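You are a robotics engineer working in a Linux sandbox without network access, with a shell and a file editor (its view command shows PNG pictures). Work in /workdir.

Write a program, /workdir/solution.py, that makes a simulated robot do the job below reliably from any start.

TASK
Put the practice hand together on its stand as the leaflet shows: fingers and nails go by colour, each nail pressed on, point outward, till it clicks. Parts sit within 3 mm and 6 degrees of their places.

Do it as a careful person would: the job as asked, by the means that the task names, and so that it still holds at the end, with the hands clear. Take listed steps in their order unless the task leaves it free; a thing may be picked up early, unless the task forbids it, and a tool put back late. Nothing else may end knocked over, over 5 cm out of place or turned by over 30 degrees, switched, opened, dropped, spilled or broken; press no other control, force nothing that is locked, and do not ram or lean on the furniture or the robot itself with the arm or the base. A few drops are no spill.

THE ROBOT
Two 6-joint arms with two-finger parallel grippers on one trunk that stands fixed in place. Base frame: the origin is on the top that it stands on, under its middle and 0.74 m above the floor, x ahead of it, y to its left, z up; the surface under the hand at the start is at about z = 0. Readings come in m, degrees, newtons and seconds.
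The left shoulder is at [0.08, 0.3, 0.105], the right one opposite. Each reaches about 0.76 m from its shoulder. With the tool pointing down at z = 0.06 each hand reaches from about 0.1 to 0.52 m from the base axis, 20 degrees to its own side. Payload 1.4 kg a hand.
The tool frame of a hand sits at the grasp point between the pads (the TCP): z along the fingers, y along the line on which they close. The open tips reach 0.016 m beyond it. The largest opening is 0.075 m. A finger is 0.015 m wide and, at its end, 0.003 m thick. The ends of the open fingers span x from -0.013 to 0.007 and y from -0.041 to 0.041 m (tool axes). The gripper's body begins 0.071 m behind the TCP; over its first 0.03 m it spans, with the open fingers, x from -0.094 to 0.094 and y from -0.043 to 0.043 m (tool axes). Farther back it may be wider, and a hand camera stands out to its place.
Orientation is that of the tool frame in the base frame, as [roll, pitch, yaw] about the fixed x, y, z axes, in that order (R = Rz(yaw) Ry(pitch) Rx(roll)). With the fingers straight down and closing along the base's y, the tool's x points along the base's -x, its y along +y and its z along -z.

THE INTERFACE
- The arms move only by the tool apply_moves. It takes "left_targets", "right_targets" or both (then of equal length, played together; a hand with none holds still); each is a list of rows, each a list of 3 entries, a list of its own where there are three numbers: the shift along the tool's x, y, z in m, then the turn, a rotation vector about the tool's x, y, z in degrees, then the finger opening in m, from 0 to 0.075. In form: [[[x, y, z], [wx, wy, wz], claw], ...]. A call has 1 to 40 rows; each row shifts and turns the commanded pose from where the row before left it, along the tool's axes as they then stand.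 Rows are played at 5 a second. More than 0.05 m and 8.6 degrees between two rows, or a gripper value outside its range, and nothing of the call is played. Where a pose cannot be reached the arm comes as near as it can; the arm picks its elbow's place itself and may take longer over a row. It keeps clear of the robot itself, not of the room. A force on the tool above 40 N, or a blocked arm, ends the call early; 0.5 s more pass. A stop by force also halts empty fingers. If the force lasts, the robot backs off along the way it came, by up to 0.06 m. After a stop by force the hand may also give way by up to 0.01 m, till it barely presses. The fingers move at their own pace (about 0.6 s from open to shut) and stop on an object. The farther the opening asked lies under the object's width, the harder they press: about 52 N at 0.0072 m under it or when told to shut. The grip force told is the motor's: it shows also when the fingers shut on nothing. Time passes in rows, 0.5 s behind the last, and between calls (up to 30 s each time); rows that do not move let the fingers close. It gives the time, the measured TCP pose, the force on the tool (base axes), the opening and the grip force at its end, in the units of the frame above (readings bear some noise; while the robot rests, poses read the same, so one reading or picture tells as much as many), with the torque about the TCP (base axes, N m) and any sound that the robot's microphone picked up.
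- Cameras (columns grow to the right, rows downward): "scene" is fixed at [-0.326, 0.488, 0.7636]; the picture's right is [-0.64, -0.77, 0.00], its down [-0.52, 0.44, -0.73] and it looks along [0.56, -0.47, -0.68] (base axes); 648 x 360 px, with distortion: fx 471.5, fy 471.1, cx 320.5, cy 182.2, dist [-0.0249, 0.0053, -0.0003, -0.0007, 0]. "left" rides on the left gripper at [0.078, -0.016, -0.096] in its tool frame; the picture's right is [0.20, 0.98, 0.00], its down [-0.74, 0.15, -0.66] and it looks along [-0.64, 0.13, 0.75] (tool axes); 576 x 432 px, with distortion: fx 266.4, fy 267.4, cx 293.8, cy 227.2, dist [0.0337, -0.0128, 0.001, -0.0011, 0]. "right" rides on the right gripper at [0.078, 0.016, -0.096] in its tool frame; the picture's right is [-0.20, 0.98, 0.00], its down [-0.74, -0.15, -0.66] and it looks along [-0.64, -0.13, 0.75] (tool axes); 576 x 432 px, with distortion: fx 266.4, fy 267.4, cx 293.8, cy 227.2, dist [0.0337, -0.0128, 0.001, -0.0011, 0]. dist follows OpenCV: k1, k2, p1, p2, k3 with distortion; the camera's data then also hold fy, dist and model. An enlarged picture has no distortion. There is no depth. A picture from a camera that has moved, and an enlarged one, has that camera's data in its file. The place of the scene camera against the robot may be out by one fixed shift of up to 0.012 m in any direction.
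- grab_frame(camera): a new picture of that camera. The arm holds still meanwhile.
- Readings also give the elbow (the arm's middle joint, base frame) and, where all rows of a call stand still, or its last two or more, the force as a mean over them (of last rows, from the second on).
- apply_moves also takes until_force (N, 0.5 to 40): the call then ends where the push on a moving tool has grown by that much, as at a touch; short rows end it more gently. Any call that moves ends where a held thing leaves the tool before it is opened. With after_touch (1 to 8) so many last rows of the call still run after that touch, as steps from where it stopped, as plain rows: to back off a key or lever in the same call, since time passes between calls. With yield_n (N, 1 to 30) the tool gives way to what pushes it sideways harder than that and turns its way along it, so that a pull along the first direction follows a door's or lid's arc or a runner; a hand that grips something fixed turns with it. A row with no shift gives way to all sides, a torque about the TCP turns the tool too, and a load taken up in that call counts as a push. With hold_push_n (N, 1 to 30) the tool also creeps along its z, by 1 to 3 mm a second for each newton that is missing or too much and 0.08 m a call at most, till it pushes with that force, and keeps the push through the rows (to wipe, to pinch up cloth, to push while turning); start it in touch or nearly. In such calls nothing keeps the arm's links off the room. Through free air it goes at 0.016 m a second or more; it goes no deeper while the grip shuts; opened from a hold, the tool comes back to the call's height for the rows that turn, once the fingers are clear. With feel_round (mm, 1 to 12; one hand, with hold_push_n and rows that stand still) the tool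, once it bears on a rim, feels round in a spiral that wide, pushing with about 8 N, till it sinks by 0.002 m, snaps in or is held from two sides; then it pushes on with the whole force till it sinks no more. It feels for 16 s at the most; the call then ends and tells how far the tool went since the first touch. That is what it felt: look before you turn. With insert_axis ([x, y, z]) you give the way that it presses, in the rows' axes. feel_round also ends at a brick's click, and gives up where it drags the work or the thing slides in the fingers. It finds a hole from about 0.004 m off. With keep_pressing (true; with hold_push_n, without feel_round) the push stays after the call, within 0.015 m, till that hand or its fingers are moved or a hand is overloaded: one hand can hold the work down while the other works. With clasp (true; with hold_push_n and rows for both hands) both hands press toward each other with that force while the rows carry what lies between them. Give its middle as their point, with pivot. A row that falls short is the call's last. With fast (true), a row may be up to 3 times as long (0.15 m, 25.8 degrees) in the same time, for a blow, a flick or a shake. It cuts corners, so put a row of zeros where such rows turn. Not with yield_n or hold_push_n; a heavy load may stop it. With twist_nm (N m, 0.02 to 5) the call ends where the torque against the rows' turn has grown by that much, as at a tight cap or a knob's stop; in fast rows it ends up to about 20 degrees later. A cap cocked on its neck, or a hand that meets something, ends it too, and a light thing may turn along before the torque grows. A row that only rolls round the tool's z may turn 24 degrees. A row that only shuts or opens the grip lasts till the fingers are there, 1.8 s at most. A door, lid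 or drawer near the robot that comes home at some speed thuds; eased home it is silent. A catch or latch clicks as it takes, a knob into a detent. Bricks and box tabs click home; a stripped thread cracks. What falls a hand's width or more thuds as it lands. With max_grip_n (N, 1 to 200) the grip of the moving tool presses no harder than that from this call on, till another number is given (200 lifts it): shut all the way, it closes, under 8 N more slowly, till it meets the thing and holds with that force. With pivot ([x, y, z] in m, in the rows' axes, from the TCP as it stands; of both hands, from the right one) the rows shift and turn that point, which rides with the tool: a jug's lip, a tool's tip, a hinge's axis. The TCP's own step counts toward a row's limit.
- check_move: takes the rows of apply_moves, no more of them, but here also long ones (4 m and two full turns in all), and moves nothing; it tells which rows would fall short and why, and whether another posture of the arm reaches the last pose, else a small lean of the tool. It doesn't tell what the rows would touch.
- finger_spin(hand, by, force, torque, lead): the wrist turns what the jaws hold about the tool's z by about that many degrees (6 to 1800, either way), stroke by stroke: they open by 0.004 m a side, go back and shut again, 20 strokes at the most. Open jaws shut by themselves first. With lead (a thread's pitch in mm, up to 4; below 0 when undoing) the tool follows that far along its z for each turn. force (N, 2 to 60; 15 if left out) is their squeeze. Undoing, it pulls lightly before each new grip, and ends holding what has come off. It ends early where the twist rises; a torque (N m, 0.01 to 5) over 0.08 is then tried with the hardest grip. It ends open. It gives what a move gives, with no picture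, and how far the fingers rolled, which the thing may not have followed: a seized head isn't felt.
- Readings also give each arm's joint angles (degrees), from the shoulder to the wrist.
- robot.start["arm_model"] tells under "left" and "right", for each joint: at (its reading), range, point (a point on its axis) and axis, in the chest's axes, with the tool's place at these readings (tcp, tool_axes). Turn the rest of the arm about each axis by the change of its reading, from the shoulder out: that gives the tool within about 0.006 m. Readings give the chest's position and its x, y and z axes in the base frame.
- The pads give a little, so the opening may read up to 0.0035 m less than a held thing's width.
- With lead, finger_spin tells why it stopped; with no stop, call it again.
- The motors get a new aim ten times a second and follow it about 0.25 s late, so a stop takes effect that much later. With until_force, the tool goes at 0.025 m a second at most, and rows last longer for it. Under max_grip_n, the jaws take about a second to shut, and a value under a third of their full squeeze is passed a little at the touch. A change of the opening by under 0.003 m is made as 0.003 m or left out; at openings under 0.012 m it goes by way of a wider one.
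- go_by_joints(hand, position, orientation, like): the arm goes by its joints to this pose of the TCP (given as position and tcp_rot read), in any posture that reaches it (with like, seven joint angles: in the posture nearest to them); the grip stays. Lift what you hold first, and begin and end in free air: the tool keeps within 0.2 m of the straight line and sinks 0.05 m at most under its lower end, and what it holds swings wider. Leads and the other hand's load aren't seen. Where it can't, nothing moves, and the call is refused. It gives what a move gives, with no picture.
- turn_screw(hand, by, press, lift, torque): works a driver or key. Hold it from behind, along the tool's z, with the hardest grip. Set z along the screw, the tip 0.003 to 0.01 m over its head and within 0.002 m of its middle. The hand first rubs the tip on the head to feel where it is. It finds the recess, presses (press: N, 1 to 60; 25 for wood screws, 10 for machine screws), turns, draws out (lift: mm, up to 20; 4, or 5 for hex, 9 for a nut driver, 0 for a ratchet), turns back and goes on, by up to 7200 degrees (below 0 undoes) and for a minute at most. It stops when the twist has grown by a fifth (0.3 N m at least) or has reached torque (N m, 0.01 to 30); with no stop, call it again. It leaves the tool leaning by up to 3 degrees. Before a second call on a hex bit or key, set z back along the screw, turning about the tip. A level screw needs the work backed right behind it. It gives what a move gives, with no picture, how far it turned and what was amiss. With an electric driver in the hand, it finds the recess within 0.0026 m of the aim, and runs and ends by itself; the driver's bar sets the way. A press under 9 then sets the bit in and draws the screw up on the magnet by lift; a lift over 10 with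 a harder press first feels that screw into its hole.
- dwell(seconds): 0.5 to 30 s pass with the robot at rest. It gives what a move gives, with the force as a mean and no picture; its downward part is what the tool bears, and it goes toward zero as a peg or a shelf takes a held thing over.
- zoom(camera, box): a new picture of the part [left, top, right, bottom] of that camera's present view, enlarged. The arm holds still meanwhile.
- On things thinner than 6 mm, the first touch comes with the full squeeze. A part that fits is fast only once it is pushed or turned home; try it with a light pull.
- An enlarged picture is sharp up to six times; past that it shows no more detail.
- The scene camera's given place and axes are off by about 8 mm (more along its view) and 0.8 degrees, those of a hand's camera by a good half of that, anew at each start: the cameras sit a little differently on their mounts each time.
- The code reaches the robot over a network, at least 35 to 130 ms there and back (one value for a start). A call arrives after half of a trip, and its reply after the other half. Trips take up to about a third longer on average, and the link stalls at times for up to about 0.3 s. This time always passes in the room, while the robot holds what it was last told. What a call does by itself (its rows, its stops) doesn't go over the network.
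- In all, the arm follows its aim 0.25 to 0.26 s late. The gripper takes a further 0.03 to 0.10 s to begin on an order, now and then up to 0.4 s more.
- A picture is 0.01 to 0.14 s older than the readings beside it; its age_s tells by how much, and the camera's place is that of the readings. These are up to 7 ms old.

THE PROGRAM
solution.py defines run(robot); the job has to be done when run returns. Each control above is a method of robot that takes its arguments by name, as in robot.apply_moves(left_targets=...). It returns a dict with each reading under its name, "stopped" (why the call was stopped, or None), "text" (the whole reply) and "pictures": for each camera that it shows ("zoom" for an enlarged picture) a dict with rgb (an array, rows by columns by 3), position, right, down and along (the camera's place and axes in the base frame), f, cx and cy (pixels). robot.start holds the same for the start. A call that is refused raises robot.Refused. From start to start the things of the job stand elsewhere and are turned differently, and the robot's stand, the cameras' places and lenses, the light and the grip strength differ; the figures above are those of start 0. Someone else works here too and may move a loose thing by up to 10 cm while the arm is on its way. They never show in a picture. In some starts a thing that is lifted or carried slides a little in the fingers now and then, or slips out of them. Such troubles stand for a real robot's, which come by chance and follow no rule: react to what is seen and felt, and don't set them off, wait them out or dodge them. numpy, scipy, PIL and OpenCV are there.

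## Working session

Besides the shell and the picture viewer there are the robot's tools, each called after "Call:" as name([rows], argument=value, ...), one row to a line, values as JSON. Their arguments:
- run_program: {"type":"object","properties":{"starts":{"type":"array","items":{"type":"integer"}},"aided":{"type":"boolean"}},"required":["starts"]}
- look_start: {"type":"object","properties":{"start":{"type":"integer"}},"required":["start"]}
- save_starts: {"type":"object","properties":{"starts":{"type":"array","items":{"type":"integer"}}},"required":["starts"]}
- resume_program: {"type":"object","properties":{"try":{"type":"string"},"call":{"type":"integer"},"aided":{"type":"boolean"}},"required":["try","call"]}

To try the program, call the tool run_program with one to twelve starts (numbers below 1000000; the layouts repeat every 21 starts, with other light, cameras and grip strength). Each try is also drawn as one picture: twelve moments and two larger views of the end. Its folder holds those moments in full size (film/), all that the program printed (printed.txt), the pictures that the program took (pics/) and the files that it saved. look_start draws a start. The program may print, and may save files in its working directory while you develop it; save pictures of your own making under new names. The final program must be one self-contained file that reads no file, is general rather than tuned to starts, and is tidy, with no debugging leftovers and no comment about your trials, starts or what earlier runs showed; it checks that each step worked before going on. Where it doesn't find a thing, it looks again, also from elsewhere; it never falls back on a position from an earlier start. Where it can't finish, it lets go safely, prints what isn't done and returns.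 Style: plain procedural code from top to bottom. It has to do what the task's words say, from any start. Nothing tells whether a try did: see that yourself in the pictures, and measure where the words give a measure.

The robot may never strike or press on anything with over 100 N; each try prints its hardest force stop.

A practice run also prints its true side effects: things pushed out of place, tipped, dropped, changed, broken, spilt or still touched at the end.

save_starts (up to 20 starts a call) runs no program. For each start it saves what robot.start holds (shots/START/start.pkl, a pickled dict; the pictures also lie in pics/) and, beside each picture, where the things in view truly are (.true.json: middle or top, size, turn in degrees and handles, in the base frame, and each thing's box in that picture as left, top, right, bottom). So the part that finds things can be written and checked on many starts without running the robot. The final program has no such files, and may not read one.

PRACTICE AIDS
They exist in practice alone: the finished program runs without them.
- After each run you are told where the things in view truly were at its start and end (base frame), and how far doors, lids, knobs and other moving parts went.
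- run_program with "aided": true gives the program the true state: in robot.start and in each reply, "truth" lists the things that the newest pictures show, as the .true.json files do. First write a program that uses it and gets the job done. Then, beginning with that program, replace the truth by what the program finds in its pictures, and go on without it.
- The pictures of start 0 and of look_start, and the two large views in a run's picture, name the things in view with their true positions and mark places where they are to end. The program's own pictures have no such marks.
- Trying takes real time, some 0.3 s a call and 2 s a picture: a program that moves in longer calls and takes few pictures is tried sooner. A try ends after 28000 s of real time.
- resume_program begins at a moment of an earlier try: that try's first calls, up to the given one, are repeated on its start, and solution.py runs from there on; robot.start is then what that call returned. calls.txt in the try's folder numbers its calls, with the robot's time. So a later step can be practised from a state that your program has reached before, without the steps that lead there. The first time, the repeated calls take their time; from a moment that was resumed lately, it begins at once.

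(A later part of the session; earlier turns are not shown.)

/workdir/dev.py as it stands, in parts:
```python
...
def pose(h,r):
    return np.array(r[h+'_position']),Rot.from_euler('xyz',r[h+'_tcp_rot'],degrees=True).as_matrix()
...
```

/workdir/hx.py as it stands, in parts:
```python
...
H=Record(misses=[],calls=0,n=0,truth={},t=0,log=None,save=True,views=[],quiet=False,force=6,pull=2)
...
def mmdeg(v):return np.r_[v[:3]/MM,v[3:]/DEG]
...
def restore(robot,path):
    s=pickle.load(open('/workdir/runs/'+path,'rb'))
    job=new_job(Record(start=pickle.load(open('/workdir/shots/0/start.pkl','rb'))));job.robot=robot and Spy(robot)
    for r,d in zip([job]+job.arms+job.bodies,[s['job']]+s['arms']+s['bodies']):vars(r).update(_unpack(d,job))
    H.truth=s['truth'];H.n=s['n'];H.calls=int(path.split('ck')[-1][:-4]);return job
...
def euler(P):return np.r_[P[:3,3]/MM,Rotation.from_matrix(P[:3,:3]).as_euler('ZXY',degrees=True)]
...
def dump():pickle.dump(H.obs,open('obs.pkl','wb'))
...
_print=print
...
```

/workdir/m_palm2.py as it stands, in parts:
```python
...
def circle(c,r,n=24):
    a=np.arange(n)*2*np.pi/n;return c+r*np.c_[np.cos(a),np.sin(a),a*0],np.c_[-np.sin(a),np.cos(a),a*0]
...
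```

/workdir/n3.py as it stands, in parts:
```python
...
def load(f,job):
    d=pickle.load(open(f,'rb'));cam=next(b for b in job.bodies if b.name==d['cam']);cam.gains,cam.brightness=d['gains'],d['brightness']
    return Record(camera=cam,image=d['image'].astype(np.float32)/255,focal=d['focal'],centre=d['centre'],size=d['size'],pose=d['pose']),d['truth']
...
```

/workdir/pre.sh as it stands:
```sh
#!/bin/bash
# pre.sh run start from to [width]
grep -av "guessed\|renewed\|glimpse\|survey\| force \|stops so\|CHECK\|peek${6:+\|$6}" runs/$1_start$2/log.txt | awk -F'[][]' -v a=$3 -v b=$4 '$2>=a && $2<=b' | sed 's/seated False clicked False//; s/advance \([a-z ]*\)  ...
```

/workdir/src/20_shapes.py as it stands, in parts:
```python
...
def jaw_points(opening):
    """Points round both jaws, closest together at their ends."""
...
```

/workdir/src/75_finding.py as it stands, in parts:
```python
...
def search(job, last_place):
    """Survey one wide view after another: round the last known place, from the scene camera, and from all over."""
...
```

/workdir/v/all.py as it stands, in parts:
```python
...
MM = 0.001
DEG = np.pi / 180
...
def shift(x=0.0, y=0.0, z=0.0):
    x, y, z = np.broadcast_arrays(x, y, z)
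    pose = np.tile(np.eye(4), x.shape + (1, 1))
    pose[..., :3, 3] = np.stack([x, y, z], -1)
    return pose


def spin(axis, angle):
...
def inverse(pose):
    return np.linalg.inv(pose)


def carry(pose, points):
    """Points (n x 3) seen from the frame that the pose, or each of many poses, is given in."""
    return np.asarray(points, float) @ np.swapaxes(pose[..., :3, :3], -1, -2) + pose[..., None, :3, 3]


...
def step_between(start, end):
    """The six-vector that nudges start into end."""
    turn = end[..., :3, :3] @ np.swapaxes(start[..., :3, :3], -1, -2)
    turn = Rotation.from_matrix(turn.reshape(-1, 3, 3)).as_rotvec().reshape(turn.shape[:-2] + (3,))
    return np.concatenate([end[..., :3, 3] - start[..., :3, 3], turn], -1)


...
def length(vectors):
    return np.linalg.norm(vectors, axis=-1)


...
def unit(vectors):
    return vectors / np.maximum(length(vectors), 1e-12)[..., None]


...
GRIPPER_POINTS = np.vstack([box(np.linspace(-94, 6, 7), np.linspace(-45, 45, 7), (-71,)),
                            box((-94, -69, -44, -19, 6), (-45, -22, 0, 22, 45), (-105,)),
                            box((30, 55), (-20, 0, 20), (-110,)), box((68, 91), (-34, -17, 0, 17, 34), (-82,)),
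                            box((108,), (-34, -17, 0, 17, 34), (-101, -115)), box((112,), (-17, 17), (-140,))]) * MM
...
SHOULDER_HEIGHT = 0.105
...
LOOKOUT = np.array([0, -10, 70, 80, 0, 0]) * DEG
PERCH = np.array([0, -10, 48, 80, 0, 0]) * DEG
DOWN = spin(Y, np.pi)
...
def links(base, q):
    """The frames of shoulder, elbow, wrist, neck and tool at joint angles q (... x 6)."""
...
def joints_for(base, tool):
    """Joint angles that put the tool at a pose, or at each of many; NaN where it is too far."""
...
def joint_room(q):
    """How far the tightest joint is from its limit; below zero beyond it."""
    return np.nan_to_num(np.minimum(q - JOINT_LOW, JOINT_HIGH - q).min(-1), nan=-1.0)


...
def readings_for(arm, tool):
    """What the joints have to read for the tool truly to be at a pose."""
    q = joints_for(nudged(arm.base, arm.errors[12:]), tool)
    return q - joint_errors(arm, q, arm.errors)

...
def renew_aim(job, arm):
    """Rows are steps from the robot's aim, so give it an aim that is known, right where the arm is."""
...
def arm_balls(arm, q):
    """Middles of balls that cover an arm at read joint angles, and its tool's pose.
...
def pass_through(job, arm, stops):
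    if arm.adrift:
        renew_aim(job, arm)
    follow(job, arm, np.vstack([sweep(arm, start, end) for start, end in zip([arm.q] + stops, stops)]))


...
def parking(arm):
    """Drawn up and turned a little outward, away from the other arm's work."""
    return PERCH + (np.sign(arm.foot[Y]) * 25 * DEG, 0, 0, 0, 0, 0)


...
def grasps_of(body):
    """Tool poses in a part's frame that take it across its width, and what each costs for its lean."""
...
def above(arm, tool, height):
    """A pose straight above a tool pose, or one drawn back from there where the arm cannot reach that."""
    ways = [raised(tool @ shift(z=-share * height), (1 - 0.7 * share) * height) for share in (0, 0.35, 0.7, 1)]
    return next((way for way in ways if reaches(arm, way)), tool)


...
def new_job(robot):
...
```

```bash
cd /workdir; grep -an "green finger" runs/049_start492/log.txt | grep -av "fit \|glimpse" | head -3 | cut -c1-150; ./pre.sh 049 492 380 560 230 "fit " | head -50
```

```text
221:[554] examine green finger True 0.61 lead 0.14 [-55.   87.    1.5 -40.   -0.7   3.5] T [-26. 116.   8.] yaw -40 tilt 0
223:[554] advance green finger [-386.8  195.3  -11.3    2.     3.1  -84. ] seated False clicked False T [-26. 116.   8.] yaw -40 tilt 0
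228:[572] advance green finger [-386.8  195.3  -11.3    2.     3.1  -84. ] seated False clicked False T [-26. 116.   8.] yaw -40 tilt 0
[383] review palm [186.4 78.4 -11.7 -0.1 -0.4 159.7] TRUE off [183.2 79.9 -12. 160.] tilt 0
[383] adv T [503. 356. 11.] yaw -160 tilt 0
[383] pick left [0. -46.1 18. -90. 0. 180.] cost 0.2
[398] shut 42.9 T [503. 356. 11.] yaw -160 tilt 0
[400] deliver [1.6 -46. 18. -90.5 -1. -178.5] seat 0.2 rest 1.3 [481. 373. 0. 0.]
[431] set in 0 0 [-0.7 -2.4 -0.2 -1.1 -0.1 -0.] TRUE off [-1. -0.5 0. -1.] tilt 1
[435] review palm [-0.2 -0.8 0.1 0.9 1. -1.2] TRUE off [-1. -0.5 0. -1.] tilt 0
[435] advance palm [0. -0.5 0. 0. 0. -1.] seated True clicked False T [404. 164. 23.] yaw 39 tilt 0
[435] DONE palm TRUE off [-1. -0.5 0. -1.] tilt 0
[439] examine red finger True 0.63 lead 0.26 [69.9 -97.8 2.3 -158.4 -0.5 -0.5] T [80. -123. 8.] yaw -158 tilt 0
[439] adv T [80. -123. 8.] yaw -158 tilt 0
[439] pick right [-4.7 30.2 21.1 -90. 16. 162.] cost 2.5
[464] shut 17.9 T [79. -123. 8.] yaw -158 tilt 1
[465] deliver [-3.9 30.4 21.6 -90.1 17. 162.6] seat 0.9 rest 2.1 [235. -73. 0. 0.]
[493] set in 0 0 [-0.8 0.9 -1.5 1.8 -0.4 -0.5] TRUE off [-0.7 0.9 -0.5 -1.2] tilt 0
[496] review red finger [-1.5 2. -1.4 3.1 0.9 -0.6] TRUE off [-0.2 0.9 -0.5 -0.2] tilt 0
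[496] advance red finger [-0.7 0.3 0. 0.3 0.1 -0.5] seated True clicked False T [344. 141. 20.] yaw 101 tilt 0
[496] DONE red finger TRUE off [-0.2 0.9 -0.5 -0.2] tilt 0
[506] examine yellow finger True 0.82 lead 0.29 [186.4 95.3 0.3 44.4 0.2 1.6] T [164. 122. 8.] yaw 44 tilt 0
[506] adv T [164. 122. 8.] yaw 44 tilt 0
[506] pick left [0. 36.8 18.6 -90. 0. -171.] cost 0.5
[526] shut 15.10 T [165. 122. 8.] yaw 44 tilt 0
[527] deliver [-0.3 37.6 17.4 -90.2 1.5 -170.8] seat 0.5 rest 1.6 [195. 99. 0. 0.]
[546] set in 0 0 [-0.3 -0.8 0.3 0.9 -0.2 -0.3] TRUE off [-1.1 -0.1 0.5 -0.2] tilt 1
[549] review yellow finger [-0.6 -0.3 2.1 1.2 2.5 0.1] TRUE off [-0.6 -1. -0.5 -0.2] tilt 0
[549] advance yellow finger [-0.1 -0.6 0. 0.4 0.4 -0.1] seated True clicked False T [318. 210. 20.] yaw 61 tilt 0
[549] DONE yellow finger TRUE off [-0.6 -1. -0.5 -0.2] tilt 0
[554] examine green finger True 0.61 lead 0.14 [-55. 87. 1.5 -40. -0.7 3.5] T [-26. 116. 8.] yaw -40 tilt 0
[554] adv T [-26. 116. 8.] yaw -40 tilt 0
[554] pick left [-2.2 41.8 19.6 -90. 8. -171.] cost 1.7
```

View /workdir/runs/049_start492/film.png

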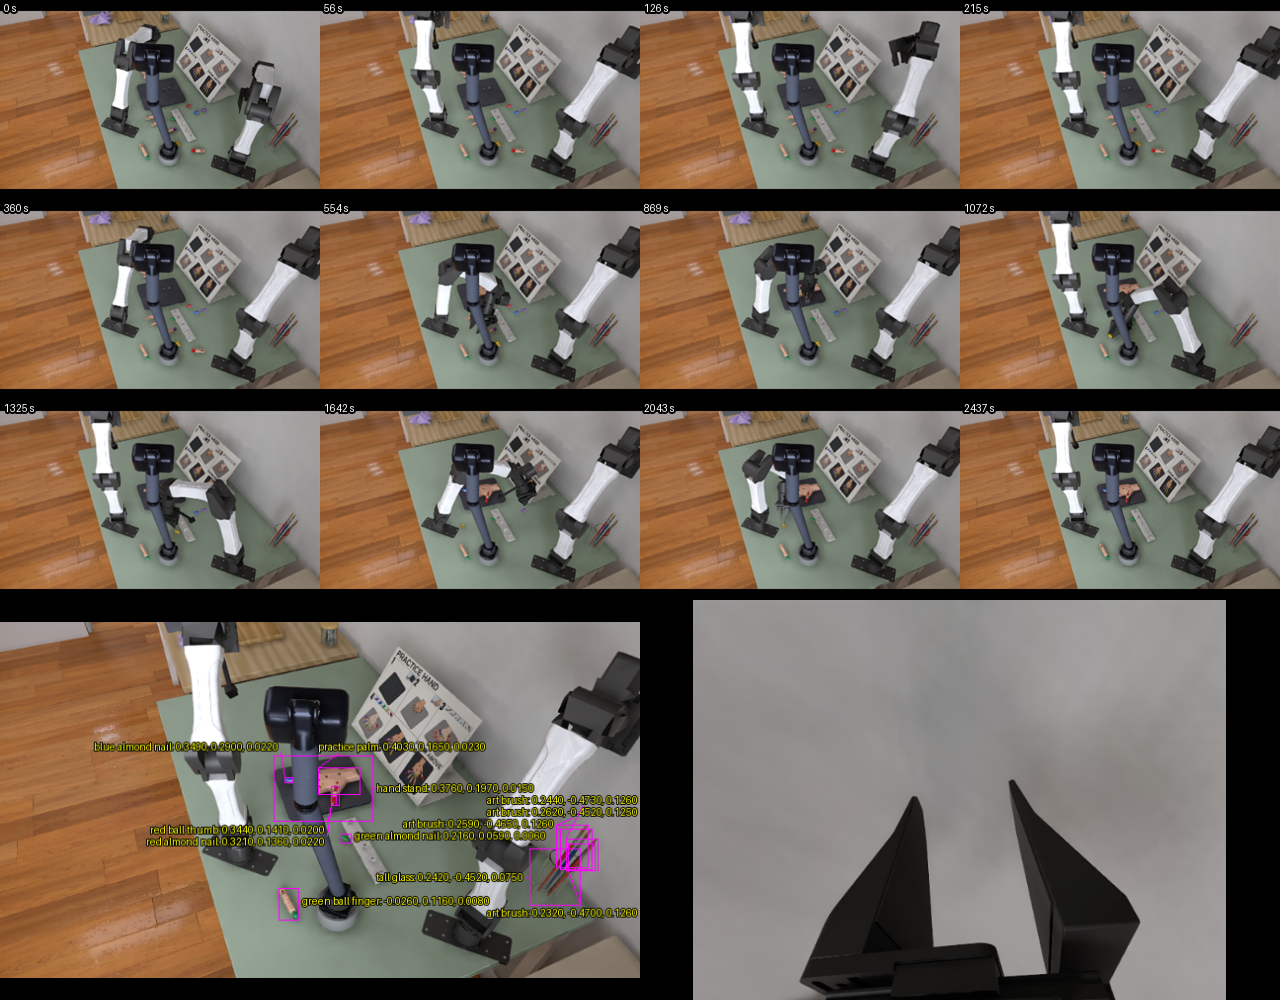

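```bash
cd /workdir; sed -n 224,262p runs/049_start492/log.txt | grep -av "advance" | cut -c1-330 | uniq; grep -a "STOPPED" runs/049_start492/log.txt | cut -c1-260 | sort -k2 | uniq -c -f1 | head; ls runs/049_start492/ck*
```

```text
[554] pick left [  -2.2   41.8   19.6  -90.     8.  -171. ] cost 1.7
[571] TEXT left hand out of reach, approached as far as the arm can: row 22 (row 22: the arm would meet the robot's body; short by 0.024 m and 4.0 degrees)
[572] renewed left [-0.03, -0.12, -0.18, 0.11, 0.06, 0.04]
[572] SETBACK the left arm stopped short
[572] pick left [ -2.3  44.8  19.9 -90.    8.  171. ] cost 2.5
[573] TEXT left hand out of reach, approached as far as the arm can: row 1 (row 1: the arm would meet the robot's body; short by 0.004 m and 1.0 degrees)
[574] renewed left [-0.19, -0.09, -0.13, -0.06, -0.16, -0.03]
[574] SETBACK the left arm stopped short
[574] pick left [  -2.3   40.4   19.8  -90.     8.  -162. ] cost 2.9
[576] TEXT left hand out of reach, approached as far as the arm can: row 1 (row 1: the arm would meet the robot's body; short by 0.011 m and 2.0 degrees)
[577] renewed left [-0.09, -0.1, -0.22, 0.04, -0.09, 0.03]
[577] SETBACK the left arm stopped short
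[577] pick left [ -2.3  44.8  19.9 -90.    8.  171. ] cost 3.6
[579] TEXT left hand out of reach, approached as far as the arm can: row 2 (row 2: the arm would meet the robot's body; short by 0.015 m and 3.0 degrees)
[580] renewed left [0.01, -0.14, -0.13, -0.0, -0.01, 0.03]
[580] SETBACK the left arm stopped short
[580] pick left [  -2.3   40.4   19.8  -90.     8.  -162. ] cost 4.0
[581] TEXT left hand out of reach, approached as far as the arm can: row 1 (row 1: the arm would meet the robot's body; short by 0.013 m and 3.0 degrees)
[582] renewed left [-0.1, -0.17, -0.19, 0.0, -0.09, -0.01]
[582] SETBACK the left arm stopped short
[582] pick right [  -4.3   37.9   19.7  -90.    16.  -144. ] cost 4.3
[597] SETBACK the right arm finds no free way
[597] pick left [ -6.3  43.3  20.1 -90.   24.  180. ] cost 4.4
[597] SETBACK the left arm finds no free way
[597] pick left [  -6.6   40.4   20.8  -90.    24.  -162. ] cost 4.8
[597] SETBACK the left arm finds no free way
[597] pick left [ -2.3  44.8  19.9 -90.    8.  171. ] cost 5.1
[597] SETBACK the left arm finds no free way
[597] pick left [  -2.2   39.1   19.6  -90.     8.  -153. ] cost 5.3
[597] SETBACK the left arm finds no free way
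runs/049_start492/ck1053.pkl
runs/049_start492/ck1055.pkl
runs/049_start492/ck109.pkl
runs/049_start492/ck1249.pkl
runs/049_start492/ck1261.pkl
runs/049_start492/ck1272.pkl
runs/049_start492/ck1286.pkl
runs/049_start492/ck1287.pkl
runs/049_start492/ck229.pkl
runs/049_start492/ck272.pkl
runs/049_start492/ck312.pkl
runs/049_start492/ck327.pkl
runs/049_start492/ck369.pkl
runs/049_start492/ck402.pkl
runs/049_start492/ck482.pkl
runs/049_start492/ck833.pkl
runs/049_start492/ck890.pkl
runs/049_start492/ck940.pkl
runs/049_start492/ck953.pkl
```

```bash
cd /workdir; cat o2.py | head -30; python3 o2.py 049_start492 566 584 l | tail -12; grep -n "GRIPPER_POINTS =" -A8 src/20_shapes.py; grep -n "def jaw_points" -A12 src/20_shapes.py; grep -l check_move *.py
```

```text
import sys
from hx import *
M=np.load('runs/%s/misses.npy'%sys.argv[1])
a,b=float(sys.argv[2]),float(sys.argv[3])
base=shift(.06,.3 if sys.argv[4]=='l' else -.3,SHOULDER_HEIGHT)
for m in M:
    if a<=m[-1]<=b:
        q=m[-7:-1];L=links(base,q)
        print('%.0f'%m[-1],(q/DEG).round(0),'elbow',L[1][:3,3]*1000,'wrist',L[2][:3,3]*1000,'tool',L[-1][:3,3]*1000)
202:GRIPPER_POINTS = np.vstack([box(np.linspace(-94, 6, 7), np.linspace(-45, 45, 7), (-71,)),
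203-                            box((-94, -69, -44, -19, 6), (-45, -22, 0, 22, 45), (-105,)),
204-                            box((30, 55), (-20, 0, 20), (-110,)), box((68, 91), (-34, -17, 0, 17, 34), (-82,)),
205-                            box((108,), (-34, -17, 0, 17, 34), (-101, -115)), box((112,), (-17, 17), (-140,))]) * MM
206-
207-
208-def jaw_solids(opening):
209-    """The gripper's housing, and each jaw as a stack of wedges."""
210-    return [solid(HOUSING)] + [solid([(x, side * (opening / 2 / MM + y), z) for z, back, thick in pair
215:def jaw_points(opening):
216-    """Points round both jaws, closest together at their ends."""
217-    depths, backs, thicknesses = np.array(JAW_SLICES[::-1], float).T
218-    levels = ((TIP[Z] / MM, 4), (11.5, 2), (7, 3), (2, 2), (-4, 3), (-12, 2), (-22, 3), (-34, 2), (-52, 3))
219-    jaw = np.array([(x, y, z) for z, count in levels for x in np.linspace(np.interp(z, depths, backs), JAW_FRONT, count)
220-                    for y in (0, np.interp(z, depths, thicknesses))]) * MM + np.multiply.outer(opening, [(0, 0.5, 0)])
221-    return np.concatenate([jaw, jaw * (1, -1, 1)], -2)
222-
```

```bash
cd /workdir; cat > p7.py <<'EOF'
from hx import *
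import hx
P=hx._print
H.log=open('/dev/null','w')
job=restore(None,'049_start492/ck327.pkl');arm=job.arms[0];body=job.fingers[2]
P(euler(body.pose),arm.errors[:6]/DEG,mmdeg(arm.errors[12:]))
g=grasps_of(body).tools
for want in([-2.2,41.8,19.6,-90,8,-171],[-2.3,44.8,19.9,-90,8,171],[-2.3,40.4,19.8,-90,8,-162]):
    k=np.argmin([length(euler(t)-want) for t in g]);tool=body.pose@g[k]
    for name,T in(('at',tool),('over',above(arm,above(arm,tool,.03),.025))):
        q=readings_for(arm,T);L=links(arm.base,q)
        balls,tl=arm_balls(arm,q[None]);gp=carry(L[-1],GRIPPER_POINTS);d=length(gp[:,:2])
        P(name,q/DEG,'balls',(length(balls[0][:,:2])*1000).round()[7:],'grip read %.0f'%(d.min()*1000),GRIPPER_POINTS[d.argmin()]*1000,'true %.0f'%(length(carry(tl[0],GRIPPER_POINTS)[:,:2]).min()*1000),'foot %.0f'%(length(gp[:,:2]-arm.foot[:2]).min()*1000))
EOF
python3 p7.py; grep -a "out of reach" runs/04[39]*/log.txt | sed 's/.*(row [0-9]*: //; s/; short.*//' | sort | uniq -c; grep -ac "would meet" runs/04[39]*/log.txt | grep -v ":0"
```

```text
[-54.7  87.3   2.4 -40.2  -0.5   3.7] [-0.4  0.   0.4 -0.5 -1.7 -2.6] [-0.9  0.2  2.1  0.2 -0.3  0. ]
at [-121.4    6.2  124.1   57.2   -3.8   10.1] balls [205. 172. 143. 121. 110. 113. 111. 111. 108. 104. 167. 112.] grip read 58 [-60.7  45.  -71. ] true 59 foot 102
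over [-121.3    1.7  115.6   70.2   -3.8   10.1] balls [228. 188. 152. 124. 110. 113. 111. 111. 108. 104. 167. 112.] grip read 58 [-60.7  45.  -71. ] true 59 foot 101
at [-119.5  -12.4  138.6   43.2   -0.8   13.2] balls [282. 243. 204. 168. 136. 115. 106. 127. 122. 110. 193. 121.] grip read 62 [-77.3  45.  -71. ] true 61 foot 65
over [-119.5  -16.3  128.4   57.2   -0.8   13.2] balls [307. 261. 216. 173. 136. 115. 106. 127. 122. 110. 193. 121.] grip read 62 [-77.3  45.  -71. ] true 61 foot 64
at [-121.9   15.1  117.    64.6   -4.7    8.7] balls [172. 145. 123. 113. 115. 122. 121. 112. 107. 104. 154. 109.] grip read 58 [-44.  45. -71.] true 58 foot 122
over [-121.9   10.3  109.3   76.9   -4.7    8.7] balls [194. 159. 130. 114. 115. 122. 121. 112. 107. 104. 154. 109.] grip read 58 [-60.7  45.  -71. ] true 58 foot 121
      1 runs/043_start463/log.txt:[1724] SETBACK the blue nail is out of reach
      1 runs/043_start463/log.txt:[1734] SETBACK the blue nail is out of reach
      1 runs/043_start463/log.txt:[1741] SETBACK the blue nail is out of reach
      1 runs/043_start463/log.txt:[1747] SETBACK the blue nail is out of reach
      1 runs/043_start463/log.txt:[1753] SETBACK the blue nail is out of reach
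      1 runs/043_start463/log.txt:[1759] SETBACK the blue nail is out of reach
      1 runs/043_start463/log.txt:[1765] SETBACK the blue nail is out of reach
      1 runs/043_start463/log.txt:[1771] SETBACK the blue nail is out of reach
      1 runs/043_start463/log.txt:[1777] SETBACK the blue nail is out of reach
      1 runs/043_start463/log.txt:[1783] SETBACK the blue nail is out of reach
      1 runs/043_start463/log.txt:[1789] SETBACK the blue nail is out of reach
      1 runs/043_start463/log.txt:[1795] SETBACK the blue nail is out of reach
      1 runs/043_start463/log.txt:[1801] SETBACK the blue nail is out of reach
      1 runs/043_start463/log.txt:[1808] SETBACK the blue nail is out of reach
      1 runs/043_start463/log.txt:[1814] SETBACK the blue nail is out of reach
      1 runs/043_start463/log.txt:[1820] SETBACK the blue nail is out of reach
     24 runs/049_start479/log.txt:[581] SETBACK the yellow nail is out of reach
     24 runs/049_start479/log.txt:[915] SETBACK the yellow nail is out of reach
     50 the arm would meet the robot's body
runs/043_start464/log.txt:2
runs/043_start471/log.txt:35
runs/049_start474/log.txt:1
runs/049_start492/log.txt:12
```

```bash
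cd /workdir; cat > sol_keep.py <<'EOF'
import sys; sys.path.insert(0,'/workdir')
import hx,traceback
from hx import *
def run(robot):
    job=new_job(robot);arm=job.arms[0];rng=np.random.default_rng(1)
    for a in job.arms:
        renew_aim(job,a);pass_through(job,a,[np.r_[a.q[0],LOOKOUT[1:]],np.r_[a.q[0],PERCH[1:]],parking(a)])
    out=[]
    for q0 in([-60,-10,100,60,0,0],[-125,-20,110,75,0,0]):
      q0=np.array(q0)*DEG
      pass_through(job,arm,[np.r_[arm.q[0],PERCH[1]-10*DEG,95*DEG,80*DEG,0,0],np.r_[q0[0],PERCH[1]-10*DEG,110*DEG,80*DEG,0,0]] if 0 else [np.r_[q0[0],-20*DEG,115*DEG,80*DEG,0,0]])
      for n in range(260):
        while True:
            r,a=rng.uniform(.03,.16),rng.uniform(-.6,1.7) if q0[0]>-2 else rng.uniform(1.2,2.7)
            T=shift(r*np.cos(a),r*np.sin(a),rng.uniform(.02,.1))@spin(Z,rng.uniform(-np.pi,np.pi))@spin(X,rng.uniform(-.5,.5))@DOWN@spin(Y,rng.uniform(-.7,.7))
            q=joints_for(arm.base,T)
            if joint_room(q)>0:break
        path=np.linspace(arm.aim,q,41)[1:]
        tools=links(arm.base,np.vstack([arm.aim,path]))[-1]
        steps=step_between(np.eye(4),inverse(tools[:-1])@tools[1:])
        rows=[[s[:3].tolist(),(s[3:]/DEG).tolist(),.03] for s in steps]
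        try:t=robot.check_move(left_targets=rows)['text']
        except robot.Refused as e:t='REF '+str(e)
        out.append((path,t))
        if n<3:hx._print(t[:700])
    pickle.dump(out,open('keep.pkl','wb'))
EOF
cp solution.py release_1.py; cp sol_keep.py solution.py
```

```text
(no output)
```

Call:
run_program(starts=[481], aided=true)

```text
start 481: the program ran to its end; ended at 68 s after 526 calls; force stops 0; side effects: none; picture: runs/051_start481/film.png
truly, at the start (base frame, m): hand stand middle [0.288, 0.171, 0.015], turned 88.0 degrees; practice palm middle [0.299, 0.395, 0.011], turned 114.0 degrees; red ball thumb middle [0.144, -0.15, 0.008], turned -74.0 degrees; yellow ball finger middle [0.303, -0.005, 0.008], turned -71.0 degrees; green ball finger middle [0.264, -0.318, 0.008], turned 0.0 degrees; blue ball finger middle [0.172, -0.007, 0.008], turned 72.0 degrees; purple ball finger middle [0.237, -0.184, 0.008], turned 124.0 degrees; red almond nail middle [0.266, -0.104, 0.006], turned 94.0 degrees; yellow almond nail middle [0.358, -0.319, 0.006], turned 8.0 degrees; green almond nail middle [0.343, -0.063, 0.02], turned 90.0 degrees; blue almond nail middle [0.418, -0.084, 0.006], turned -7.0 degrees; purple almond nail middle [0.245, -0.238, 0.006], turned 53.0 degrees; tip holder middle [0.347, -0.155, 0.01], turned 90.0 degrees; leaflet middle [0.598, 0.039, 0.133], turned -77.0 degrees; tall glass middle [0.69, -0.449, 0.075], turned -90.0 degrees
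truly, at the end (base frame, m): hand stand middle [0.288, 0.171, 0.015], turned 88.0 degrees; practice palm middle [0.299, 0.395, 0.011], turned 114.0 degrees; red ball thumb middle [0.144, -0.15, 0.008], turned -74.0 degrees; yellow ball finger middle [0.303, -0.005, 0.008], turned -71.0 degrees; green ball finger middle [0.264, -0.318, 0.008], turned 0.0 degrees; purple ball finger middle [0.237, -0.184, 0.008], turned 124.0 degrees; red almond nail middle [0.266, -0.104, 0.006], turned 94.0 degrees; yellow almond nail middle [0.358, -0.319, 0.006], turned 8.0 degrees; green almond nail middle [0.343, -0.063, 0.02], turned 90.0 degrees; blue almond nail middle [0.418, -0.084, 0.006], turned -7.0 degrees; purple almond nail middle [0.245, -0.238, 0.006], turned 53.0 degrees
left hand would fall short: row 28, 29, 30, 31, 32, 33, 34, 35, 36, 37, 38, 39, 40 (row 28: the arm would meet the robot's body; short by 0.006 m and 3.0 degrees; no clear posture reaches the last pose from here; it does with the tool turned by [-27.0, -13.0, -2.0] degrees about the base axes)
every row is in reach
left hand would fall short: row 24, 25, 26, 27, 28, 29, 30, 31, 32, 33, 34, 35, 36, 37, 38, 39, 40 (row 24: the arm would meet the robot's body; short by 0.006 m and 3.0 degrees; no clear posture reaches the last pose from here)
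left hand would fall short: row 22, 23, 24, 25, 26, 27, 28, 29, 30, 31, 32, 33, 34, 35, 36, 37, 38, 39, 40 (row 22: the arm would meet the robot's body; short by 0.003 m and 4.0 degrees; another posture of the arm reaches the last pose)
left hand would fall short: row 7, 8, 9, 10, 11, 12, 13, 14, 15, 16, 17, 18, 19, 20, 21, 22, 23, 24, 25, 26, 27, 28, 29, 30, 31, 32, 33, 34, 35, 36, 37, 38, 39, 40 (row 7: the arm would meet the robot's body; short by 0.003 m and 1.0 degrees; no clear posture reaches the last pose from here)
every row is in reach
```

```bash
cd /workdir; cp release_1.py solution.py; cat > k1.py <<'EOF'
from hx import *
import hx,re
P=hx._print
out=pickle.load(open('runs/051_start481/keep.pkl','rb'))
base=shift(.06,.3,SHOULDER_HEIGHT)
P({re.sub(r'.*\(row \d+: ([^;]*).*',r'\1',t)[:60] for _,t in out})
good,bad=[],[]
for path,t in out:
    m=re.search(r'\(row (\d+): the arm would meet',t)
    if m:
        k=int(m[1])-1;bad.append(path[k]);good+=list(path[max(0,k-4):k])
    elif t.startswith('every'):good+=list(path[5::3])
good,bad=np.array(good),np.array(bad);P(len(good),len(bad))
def feats(q):
    sh,el,wr,nk,tl=links(base,q)
    pts={'elbow':carry(el,[(0,0,0)]),'fore':carry(el,[(x,0,.06) for x in np.linspace(.03,.245,8)]),'wrist':carry(wr,[(0,0,0)]),'neck':carry(nk,[(0,0,0)]),'nk45':carry(nk,[(0,0,.045)]),'nk-30':carry(nk,[(-.03,0,.03)]),'nk+40':carry(nk,[(.04,0,0)]),
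      'hous':carry(tl,GRIPPER_POINTS[:74]),'cam':carry(tl,GRIPPER_POINTS[74:]),'jaws':carry(tl,jaw_points(.03))}
    return {k:length(v[...,:2]).min(-1)*1000 for k,v in pts.items()}
G,B=feats(good),feats(bad)
for k in G:P(k,'good min',np.percentile(G[k],[0,.5,2,5]),'bad',np.percentile(B[k],[0,5,25,50]))
pickle.dump((good,bad),open('v/keep.pkl','wb'))
X=np.array([B[k]-np.percentile(G[k],.3) for k in G]);P(np.percentile(X.min(0),[5,25,50,75,90,95,99]));P(np.bincount(X.argmin(0)))
EOF
python3 k1.py
```

```text
{"the arm would meet the robot's body", 'every row is in reach'}
3336 363
elbow good min [137.2 186.7 207.8 229.8] bad [166.  218.2 266.6 318.6]
fore good min [ 7.9 29.8 44.7 61.7] bad [ 12.9  36.8  78.2 112.5]
wrist good min [ 7.9 30.4 46.7 64.8] bad [ 12.9  39.1  79.7 113. ]
neck good min [29.7 42.1 52.8 66. ] bad [ 23.2  44.3  76.2 110.3]
nk45 good min [ 0.9 17.6 31.1 47.8] bad [ 4.1 23.8 62.8 92.4]
nk-30 good min [ 4.2 16.5 33.1 49.8] bad [ 3.9 27.7 69.4 95.9]
nk+40 good min [42.  53.6 62.5 72.7] bad [ 35.2  52.9  80.3 108.5]
hous good min [ 1.1  7.  13.6 20.8] bad [ 1.2  5.4 24.2 46.6]
cam good min [ 0.5  6.2 16.8 37.9] bad [  1.7  16.1  97.  135.4]
jaws good min [21.2 32.  38.8 45.2] bad [18.5 29.8 45.8 63.2]
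[-6.6  5.8 23.3 44.5 54.2 58.7 69.5]
[  4   3   3   9  23   3   9 127  19 163]
```

```bash
cd /workdir; cat > k2.py <<'EOF'
from hx import *
import hx
P=hx._print
good,bad=pickle.load(open('v/keep.pkl','rb'));base=shift(.06,.3,SHOULDER_HEIGHT)
def pts(q):
    sh,el,wr,nk,tl=links(base,q)
    return [carry(el,[(x,0,.06) for x in np.linspace(.03,.245,12)]),carry(nk,[(-.03,0,.03),(0,0,.045),(0,0,0),(.04,0,0)]),carry(tl,GRIPPER_POINTS[:74]),carry(tl,GRIPPER_POINTS[74:]),carry(tl,jaw_points(.03))]
G=pts(good);im=np.zeros((800,1600,3),np.uint8)
for k,(lo,hi) in enumerate(zip(np.arange(0,.4,.05),np.arange(.05,.45,.05))):
    for g,c in zip(G[::-1],[(0,255,255),(255,0,255),(0,255,0),(0,0,255),(255,128,0)]):
        p=g.reshape(-1,3);p=p[(p[:,2]>lo)&(p[:,2]<hi)&(np.abs(p[:,:2])<.16).all(1)]
        u=(p[:,:2]*1200*(1,-1)+200+(k%4*400,k//4*400)).astype(int)
        im[u[:,1],u[:,0]]=c
        if len(p)<6000:im[u[:,1]+1,u[:,0]]=c;im[u[:,1],u[:,0]+1]=c
    for r in(50,100):cv2.circle(im,(200+k%4*400,200+k//4*400),int(r*1.2),(255,255,255),1)
    cv2.putText(im,'%.2f'%lo,(k%4*400+5,k//4*400+20),0,.6,(255,255,255))
cv2.imwrite('v/a.png',im)
EOF
python3 k2.py
```

```text
(no output)
```

View /workdir/v/a.png

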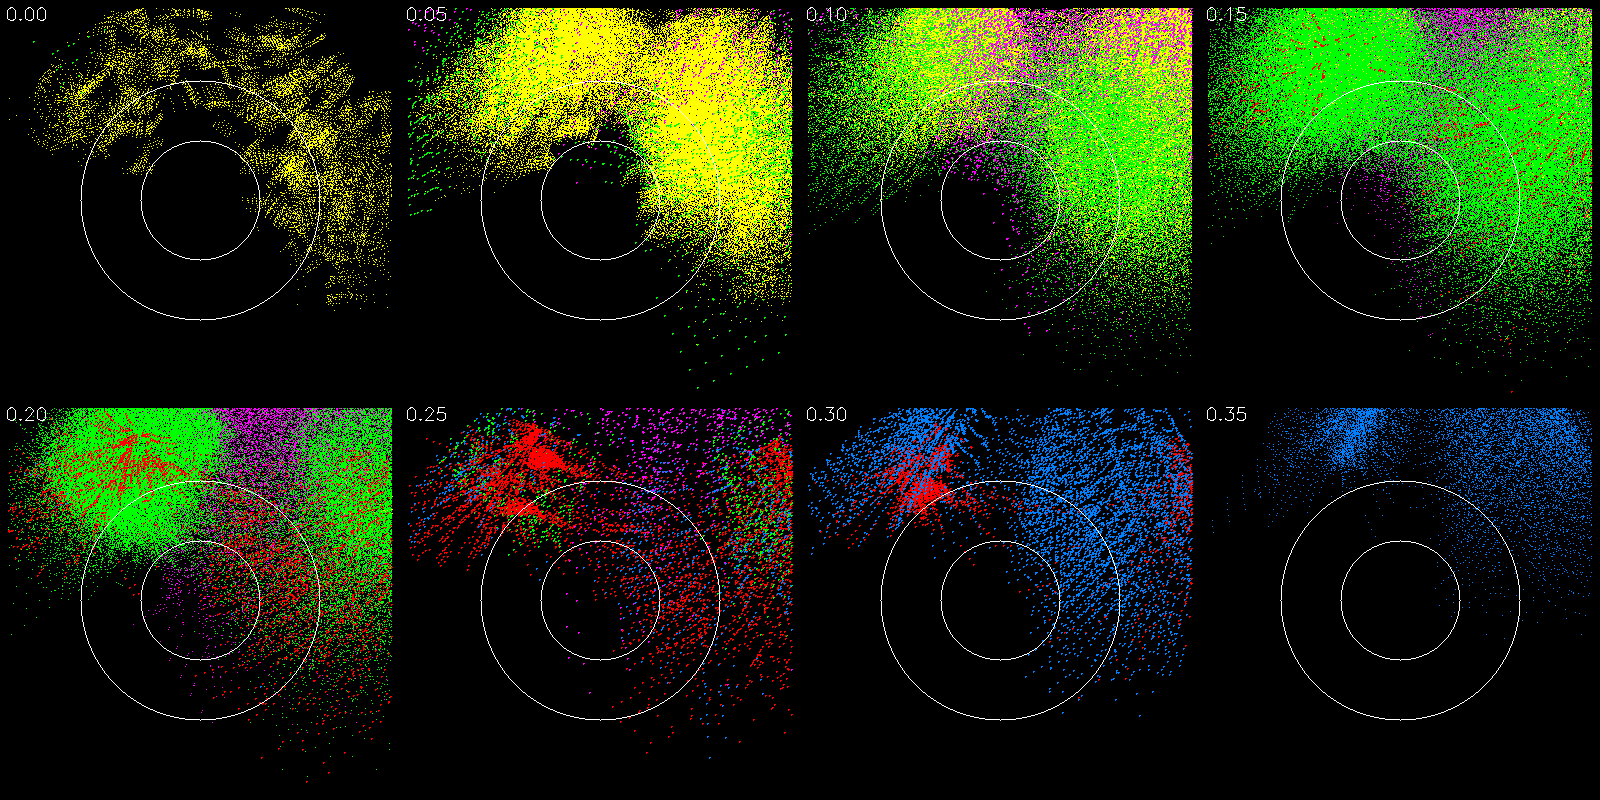

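```bash
cd /workdir; cat > k3.py <<'EOF'
from hx import *
import hx
from scipy.optimize import minimize
P=hx._print
good,bad=pickle.load(open('v/keep.pkl','rb'));base=shift(.06,.3,SHOULDER_HEIGHT)
def pts(q):
    sh,el,wr,nk,tl=links(base,q)
    return [carry(el,[(x,0,.06) for x in np.linspace(.03,.245,8)]),carry(nk,[(-.03,0,.03),(0,0,.045),(0,0,0),(.04,0,0)]),carry(tl,GRIPPER_POINTS[:74]),carry(tl,GRIPPER_POINTS[74:]),carry(tl,jaw_points(.03))]
G,B=pts(good),pts(bad)
def dist(S,x0,slope):
    d=unit(np.array([slope,0,1]));return np.array([length(np.cross(p-(x0,0,0),d)).min(-1) for p in S])*1000
for slope in(-.15,-.25,-.3,-.35,-.4,-.5):
  for x0 in(-.01,0,.01,.02):
    g,b=dist(G,x0,slope),dist(B,x0,slope);lim=np.percentile(g,.3,axis=1);X=(b-lim[:,None]).min(0)
    P(slope,x0,lim,np.percentile(X,[25,50,75,90,97]))
EOF
python3 k3.py; python3 - <<'EOF'
import cv2
EOF
```

```text
-0.15 -0.01 [59.7 34.3 22.  13.3 40.9] [ 8.6 19.1 27.  33.1 37.7]
-0.15 0 [55.9 31.8 19.3  7.4 43.5] [ 5.6 14.5 26.  33.1 37.4]
-0.15 0.01 [49.6 26.9 14.9  4.6 35.3] [ 6.8 17.3 30.5 38.7 45.8]
-0.15 0.02 [43.9 22.6  8.1  5.5 25.5] [ 7.5 23.9 38.8 47.9 57.6]
-0.25 -0.01 [58.7 44.8 17.7 22.1 34.6] [18.2 26.  32.4 41.3 48.6]
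-0.25 0 [61.  42.  21.2 17.1 40.4] [10.6 20.8 26.4 29.6 35.9]
-0.25 0.01 [59.4 36.5 20.4 13.5 40.9] [ 7.  15.5 25.3 31.1 34.2]
-0.25 0.02 [60.1 32.2 17.2  8.4 31.4] [ 8.4 17.  28.5 34.3 39.1]
-0.3 -0.01 [57.6 40.6 13.  25.  32.2] [26.  34.2 41.6 49.4 55.8]
-0.3 0 [57.3 43.  18.9 21.  36.6] [16.4 25.9 31.  35.2 42.1]
-0.3 0.01 [59.3 42.7 21.2 17.6 40.5] [ 9.1 18.4 24.7 28.8 31.2]
-0.3 0.02 [61.3 37.1 19.  13.4 34.3] [ 8.6 16.9 26.4 31.8 33.6]
-0.35 -0.01 [58.7 35.2 11.1 29.7 29.3] [31.7 42.8 49.9 56.7 61.8]
-0.35 0 [58.4 39.3 13.3 23.  33.7] [24.3 34.2 39.3 44.  49.3]
-0.35 0.01 [56.6 43.3 19.4 19.1 37.8] [14.6 24.1 29.4 33.  36.4]
-0.35 0.02 [57.6 43.4 20.7 17.5 36.5] [ 8.8 18.4 24.5 28.6 31. ]
-0.4 -0.01 [55.8 33.1 10.3 33.7 26.9] [36.5 48.2 56.5 62.3 66.4]
-0.4 0 [57.  34.9 11.5 26.8 31.4] [29.5 40.5 47.1 51.4 54.4]
-0.4 0.01 [57.9 38.3 13.  22.2 34.6] [22.4 32.7 38.2 42.3 45.9]
-0.4 0.02 [57.  43.5 19.1 17.9 36.3] [12.9 22.6 28.6 32.5 35.8]
-0.5 -0.01 [49.4 34.1  7.  39.1 21.1] [46.4 59.5 66.7 74.1 78.9]
-0.5 0 [50.2 31.4  8.4 34.9 25.4] [39.8 51.4 59.  63.4 67.2]
-0.5 0.01 [53.8 32.5  9.3 27.9 30.1] [32.6 43.2 50.5 55.8 58.3]
-0.5 0.02 [55.5 33.7 11.2 23.  33.3] [24.5 34.6 41.7 49.3 52.5]
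```

```bash
cd /workdir; cat > k3.py <<'EOF'
from hx import *
import hx
from scipy.optimize import minimize,differential_evolution
P=hx._print
good,bad=pickle.load(open('v/keep.pkl','rb'));base=shift(.06,.3,SHOULDER_HEIGHT)
def pts(q):
    sh,el,wr,nk,tl=links(base,q)
    return [carry(el,[(x,0,.06) for x in np.linspace(.03,.245,8)]),carry(nk,[(-.03,0,.03),(0,0,.045),(0,0,0),(.04,0,0)]),carry(tl,GRIPPER_POINTS[:74]),carry(tl,GRIPPER_POINTS[74:]),carry(tl,jaw_points(.03))]
G,B=pts(good[::2]),pts(bad)
def dist(S,x0,slope):
    d=unit(np.array([slope,0,1]));return np.array([length(np.cross(p-(x0,0,0),d)).min(-1) for p in S])*1000
res=[]
for slope in(0,-.1,-.15,-.2,-.25,-.3):
  for x0 in(-.01,0,.01):
    g,b=dist(G,x0,slope),dist(B,x0,slope)
    def f(R):
        X=(b-R[:,None]).min(0);Y=(g-R[:,None]).min(0);return np.log1p((X/3)**2).mean()+np.log1p((np.minimum(Y,0)/3)**2).mean()
    r=differential_evolution(f,[(30,110),(30,110),(5,70),(5,70),(5,70)],seed=0,maxiter=40,popsize=12)
    X=(b-r.x[:,None]).min(0);Y=(g-r.x[:,None]).min(0)
    P(slope,x0,'%.2f'%r.fun,r.x,np.percentile(X,[3,25,50,75,90,97]),np.percentile(Y,[.5,2,5]),np.bincount((b-r.x[:,None]).argmin(0)))
EOF
python3 k3.py
```

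```text
0 -0.01 2.82 [31.8 30.  31.9  7.2 48.1] [-22.7  -5.6   5.3  18.9  27.2  37.1] [-16.1  -9.3  -3.1] [  0  14 233  15 101]
0 0 3.37 [31.4 30.  25.7  9.  46.7] [-23.3  -8.5   7.2  26.2  36.1  46.6] [-19.8 -12.3  -5.9] [  2  21 181  13 146]
0 0.01 3.85 [30.  30.  12.2  8.2 28.1] [-17.1  -2.3  23.4  44.   57.2  67.8] [-18.9  -8.5  -1.6] [  8  55 167  17 116]
-0.1 -0.01 2.07 [59.1 71.4 12.6  8.4 55. ] [-35.6  -8.4   0.1   5.4   9.4  18.2] [-30.6 -17.8  -7.3] [  0 210   0  14 139]
-0.1 0 2.43 [39.2 30.  34.8  5.6 48.8] [-19.7  -5.9   2.3  13.4  22.1  29.5] [-16.4  -7.6  -2.5] [  0   7 250  13  93]
-0.1 0.01 2.98 [39.3 30.  26.8  9.2 44. ] [-21.2  -5.3   7.2  21.3  31.3  40.1] [-13.1  -7.9  -2. ] [  0  17 224  13 109]
-0.15 -0.01 1.79 [44.1 68.9 28.1 12.9 56.7] [-25.6  -4.8   0.5   4.7  11.3  22.7] [-23.  -12.7  -5.2] [  0 186  21  16 140]
-0.15 0 1.88 [71.  70.5 12.1  7.5 52.6] [-33.8  -6.8  -0.    4.8   7.8  16.9] [-28.8 -16.4  -5.6] [  3 207   0  12 141]
-0.15 0.01 2.30 [79.2 70.6 11.5  5.  46.5] [-40.5  -8.9   0.1   6.6  11.9  15.3] [-35.2 -21.6  -9.7] [ 16 217   0  13 117]
-0.2 -0.01 1.87 [52.7 69.3 35.6 15.9 62.9] [-22.2  -5.9   0.3   3.8  10.6  19.9] [-26.8 -15.8  -9.6] [  0 164  33  13 153]
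-0.2 0 1.60 [37.7 68.7 27.2 13.1 55.5] [-25.4  -5.    0.3   3.6   8.   18.4] [-23.7 -10.5  -4.8] [  0 183  18  14 148]
-0.2 0.01 1.73 [68.9 69.6 17.4  7.2 49.7] [-31.6  -5.3   0.2   4.4   7.7  15.7] [-28.9 -15.1  -4.6] [  5 201   2  12 143]
-0.25 -0.01 2.10 [66.4 70.7 42.2 20.1 69. ] [-28.   -6.5   0.1   3.9   9.7  17.1] [-32.8 -23.2 -16.2] [  0 131  53  12 167]
-0.25 0 1.72 [44.9 69.8 33.2 14.9 60. ] [-20.9  -6.    0.2   3.2   9.1  17.6] [-23.6 -14.2  -8.9] [  0 168  31  13 151]
-0.25 0.01 1.47 [40.1 69.  26.3 12.3 52.6] [-26.1  -4.5   0.3   2.8   6.7  15.8] [-24.5 -10.1  -4.7] [  0 184  29  12 138]
-0.3 -0.01 2.36 [64.2 74.2 45.8 21.2 70. ] [-33.9  -5.5   1.3   6.8  13.   19.1] [-36.2 -29.1 -18.8] [  0 120  80  11 152]
-0.3 0 1.99 [64.2 71.9 39.6 20.7 64.7] [-25.7  -6.7   0.2   4.    9.3  15.7] [-28.6 -20.5 -13.6] [  0 145  48  12 158]
-0.3 0.01 1.62 [60.7 70.3 21.8 14.7 57.2] [-20.2  -5.1   0.2   2.8   8.3  15.2] [-22.4 -14.2  -7.5] [  0 176   1  10 176]
```

```bash
cd /workdir; cat > k4.py <<'EOF'
from hx import *
import hx
from scipy.optimize import least_squares
P=hx._print
good,bad=pickle.load(open('v/keep.pkl','rb'));base=shift(.06,.3,SHOULDER_HEIGHT)
LG,LB=links(base,good),links(base,bad)
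def val(L,p):
    sh,el,wr,nk,tl=L;d=unit(np.array([p[1],0,1]));o=np.array([p[0]*MM,0,0])
    D=lambda F,pts:length(np.cross(carry(F,np.array(pts)*MM)-o,d)).min(-1)*1000
    return np.array([D(el,[(x,0,60) for x in np.linspace(30,245,8)])-p[2],D(nk,[(p[3],0,p[4])])-p[5],D(tl,[(p[6],0,p[7])])-p[8],D(tl,[(p[9],0,p[10])])-p[11],D(tl,[(p[12],0,p[13])])-p[14],D(tl,[(p[15],0,p[16])])-p[17]])
best=None;rng=np.random.default_rng(0)
for k in range(14):
    p0=np.array([10,-.25,55,10,10,70,0,5,60,-10,-70,75,78,-96,25,-40,-130,70.])+rng.normal(0,8,18)*np.r_[.3,.003,np.ones(16)]
    r=least_squares(lambda p:np.r_[val(LB,p).min(0),.3*np.minimum(val(LG,p).min(0),0)],p0,loss='cauchy',f_scale=3,max_nfev=40)
    if best is None or r.cost<best.cost:best=r
p=best.x;X=val(LB,p);P(p.round(2).tolist());P(np.percentile(X.min(0),[3,10,25,50,75,90,97]),np.percentile(val(LG,p).min(0),[.5,2,5]),np.bincount(X.argmin(0)))
P(bad[X.min(0)>8]/DEG)
EOF
python3 k4.py | head -30
```

```text
[46.7, -0.48, 38.75, 22.66, 76.26, 42.26, -17.05, -48.46, 82.4, -36.89, -65.75, 85.53, 97.9, -122.76, 42.06, -48.2, -102.72, 76.12]
[-16.5  -7.8  -2.    0.6   4.9  11.4  16.5] [-17.8  -7.5  -0.7] [  0 164  67 104  12  16]
[[ -93.3    6.5  106.8   74.8  -14.3   21.7]
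 [ -82.2   -9.8  133.1   49.6    1.1  -57.1]
 [ -65.9   20.8  104.4   71.6   33.5  -23.1]
 [ -64.2   19.3  111.5   72.2   25.6  -53.9]
 [ -76.3   22.5   89.9   78.6   18.3  -22.9]
 [ -92.8    6.   113.8   65.6  -21.1   19.4]
 [ -93.4    9.3  108.5   79.1  -13.1   -7.2]
 [ -61.1   -1.8  133.    65.4   15.9  -36.6]
 [ -94.2   -6.3  124.9   70.1   19.7   59.5]
 [ -77.5    1.8  120.9   34.1   16.5   12.9]
 [ -93.     2.3  118.3   68.4  -19.2    4.6]
 [ -95.5  -10.6  127.4   61.2  -11.8  -75.2]
 [ -89.2  -14.5  128.2   60.6   24.    72. ]
 [ -90.7    6.6  114.    68.9  -19.    24.1]
 [ -88.6    9.3  103.7   83.3    0.5    1.3]
 [ -87.1    8.   111.3   58.4   -9.5   43.3]
 [ -78.6   -9.   136.1   57.1   16.5  -86.8]
 [ -77.6   19.1   97.    70.5   18.8    6.4]
 [ -97.1  -11.   132.2   59.8    5.2   58.8]
 [ -94.2  -19.7  130.1   44.5   -9.9   11.3]
 [ -67.8   12.4  115.7   64.8   23.9  -45.5]
 [-103.    -5.7  120.3   69.   -21.7  -41.1]
 [ -72.2   18.8  101.5   78.4   19.8  -38.1]
 [-104.1  -12.2  124.5   66.7   -0.    33.1]
 [ -96.7  -15.6  130.2   45.1  -18.7   -0.7]
 [ -91.5   -0.9  117.    59.2  -14.6   20.6]
 [ -79.2    9.8  118.3   72.8   13.7   -1.9]
 [ -95.2   -0.1  110.6   65.8  -17.2   36.8]
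```

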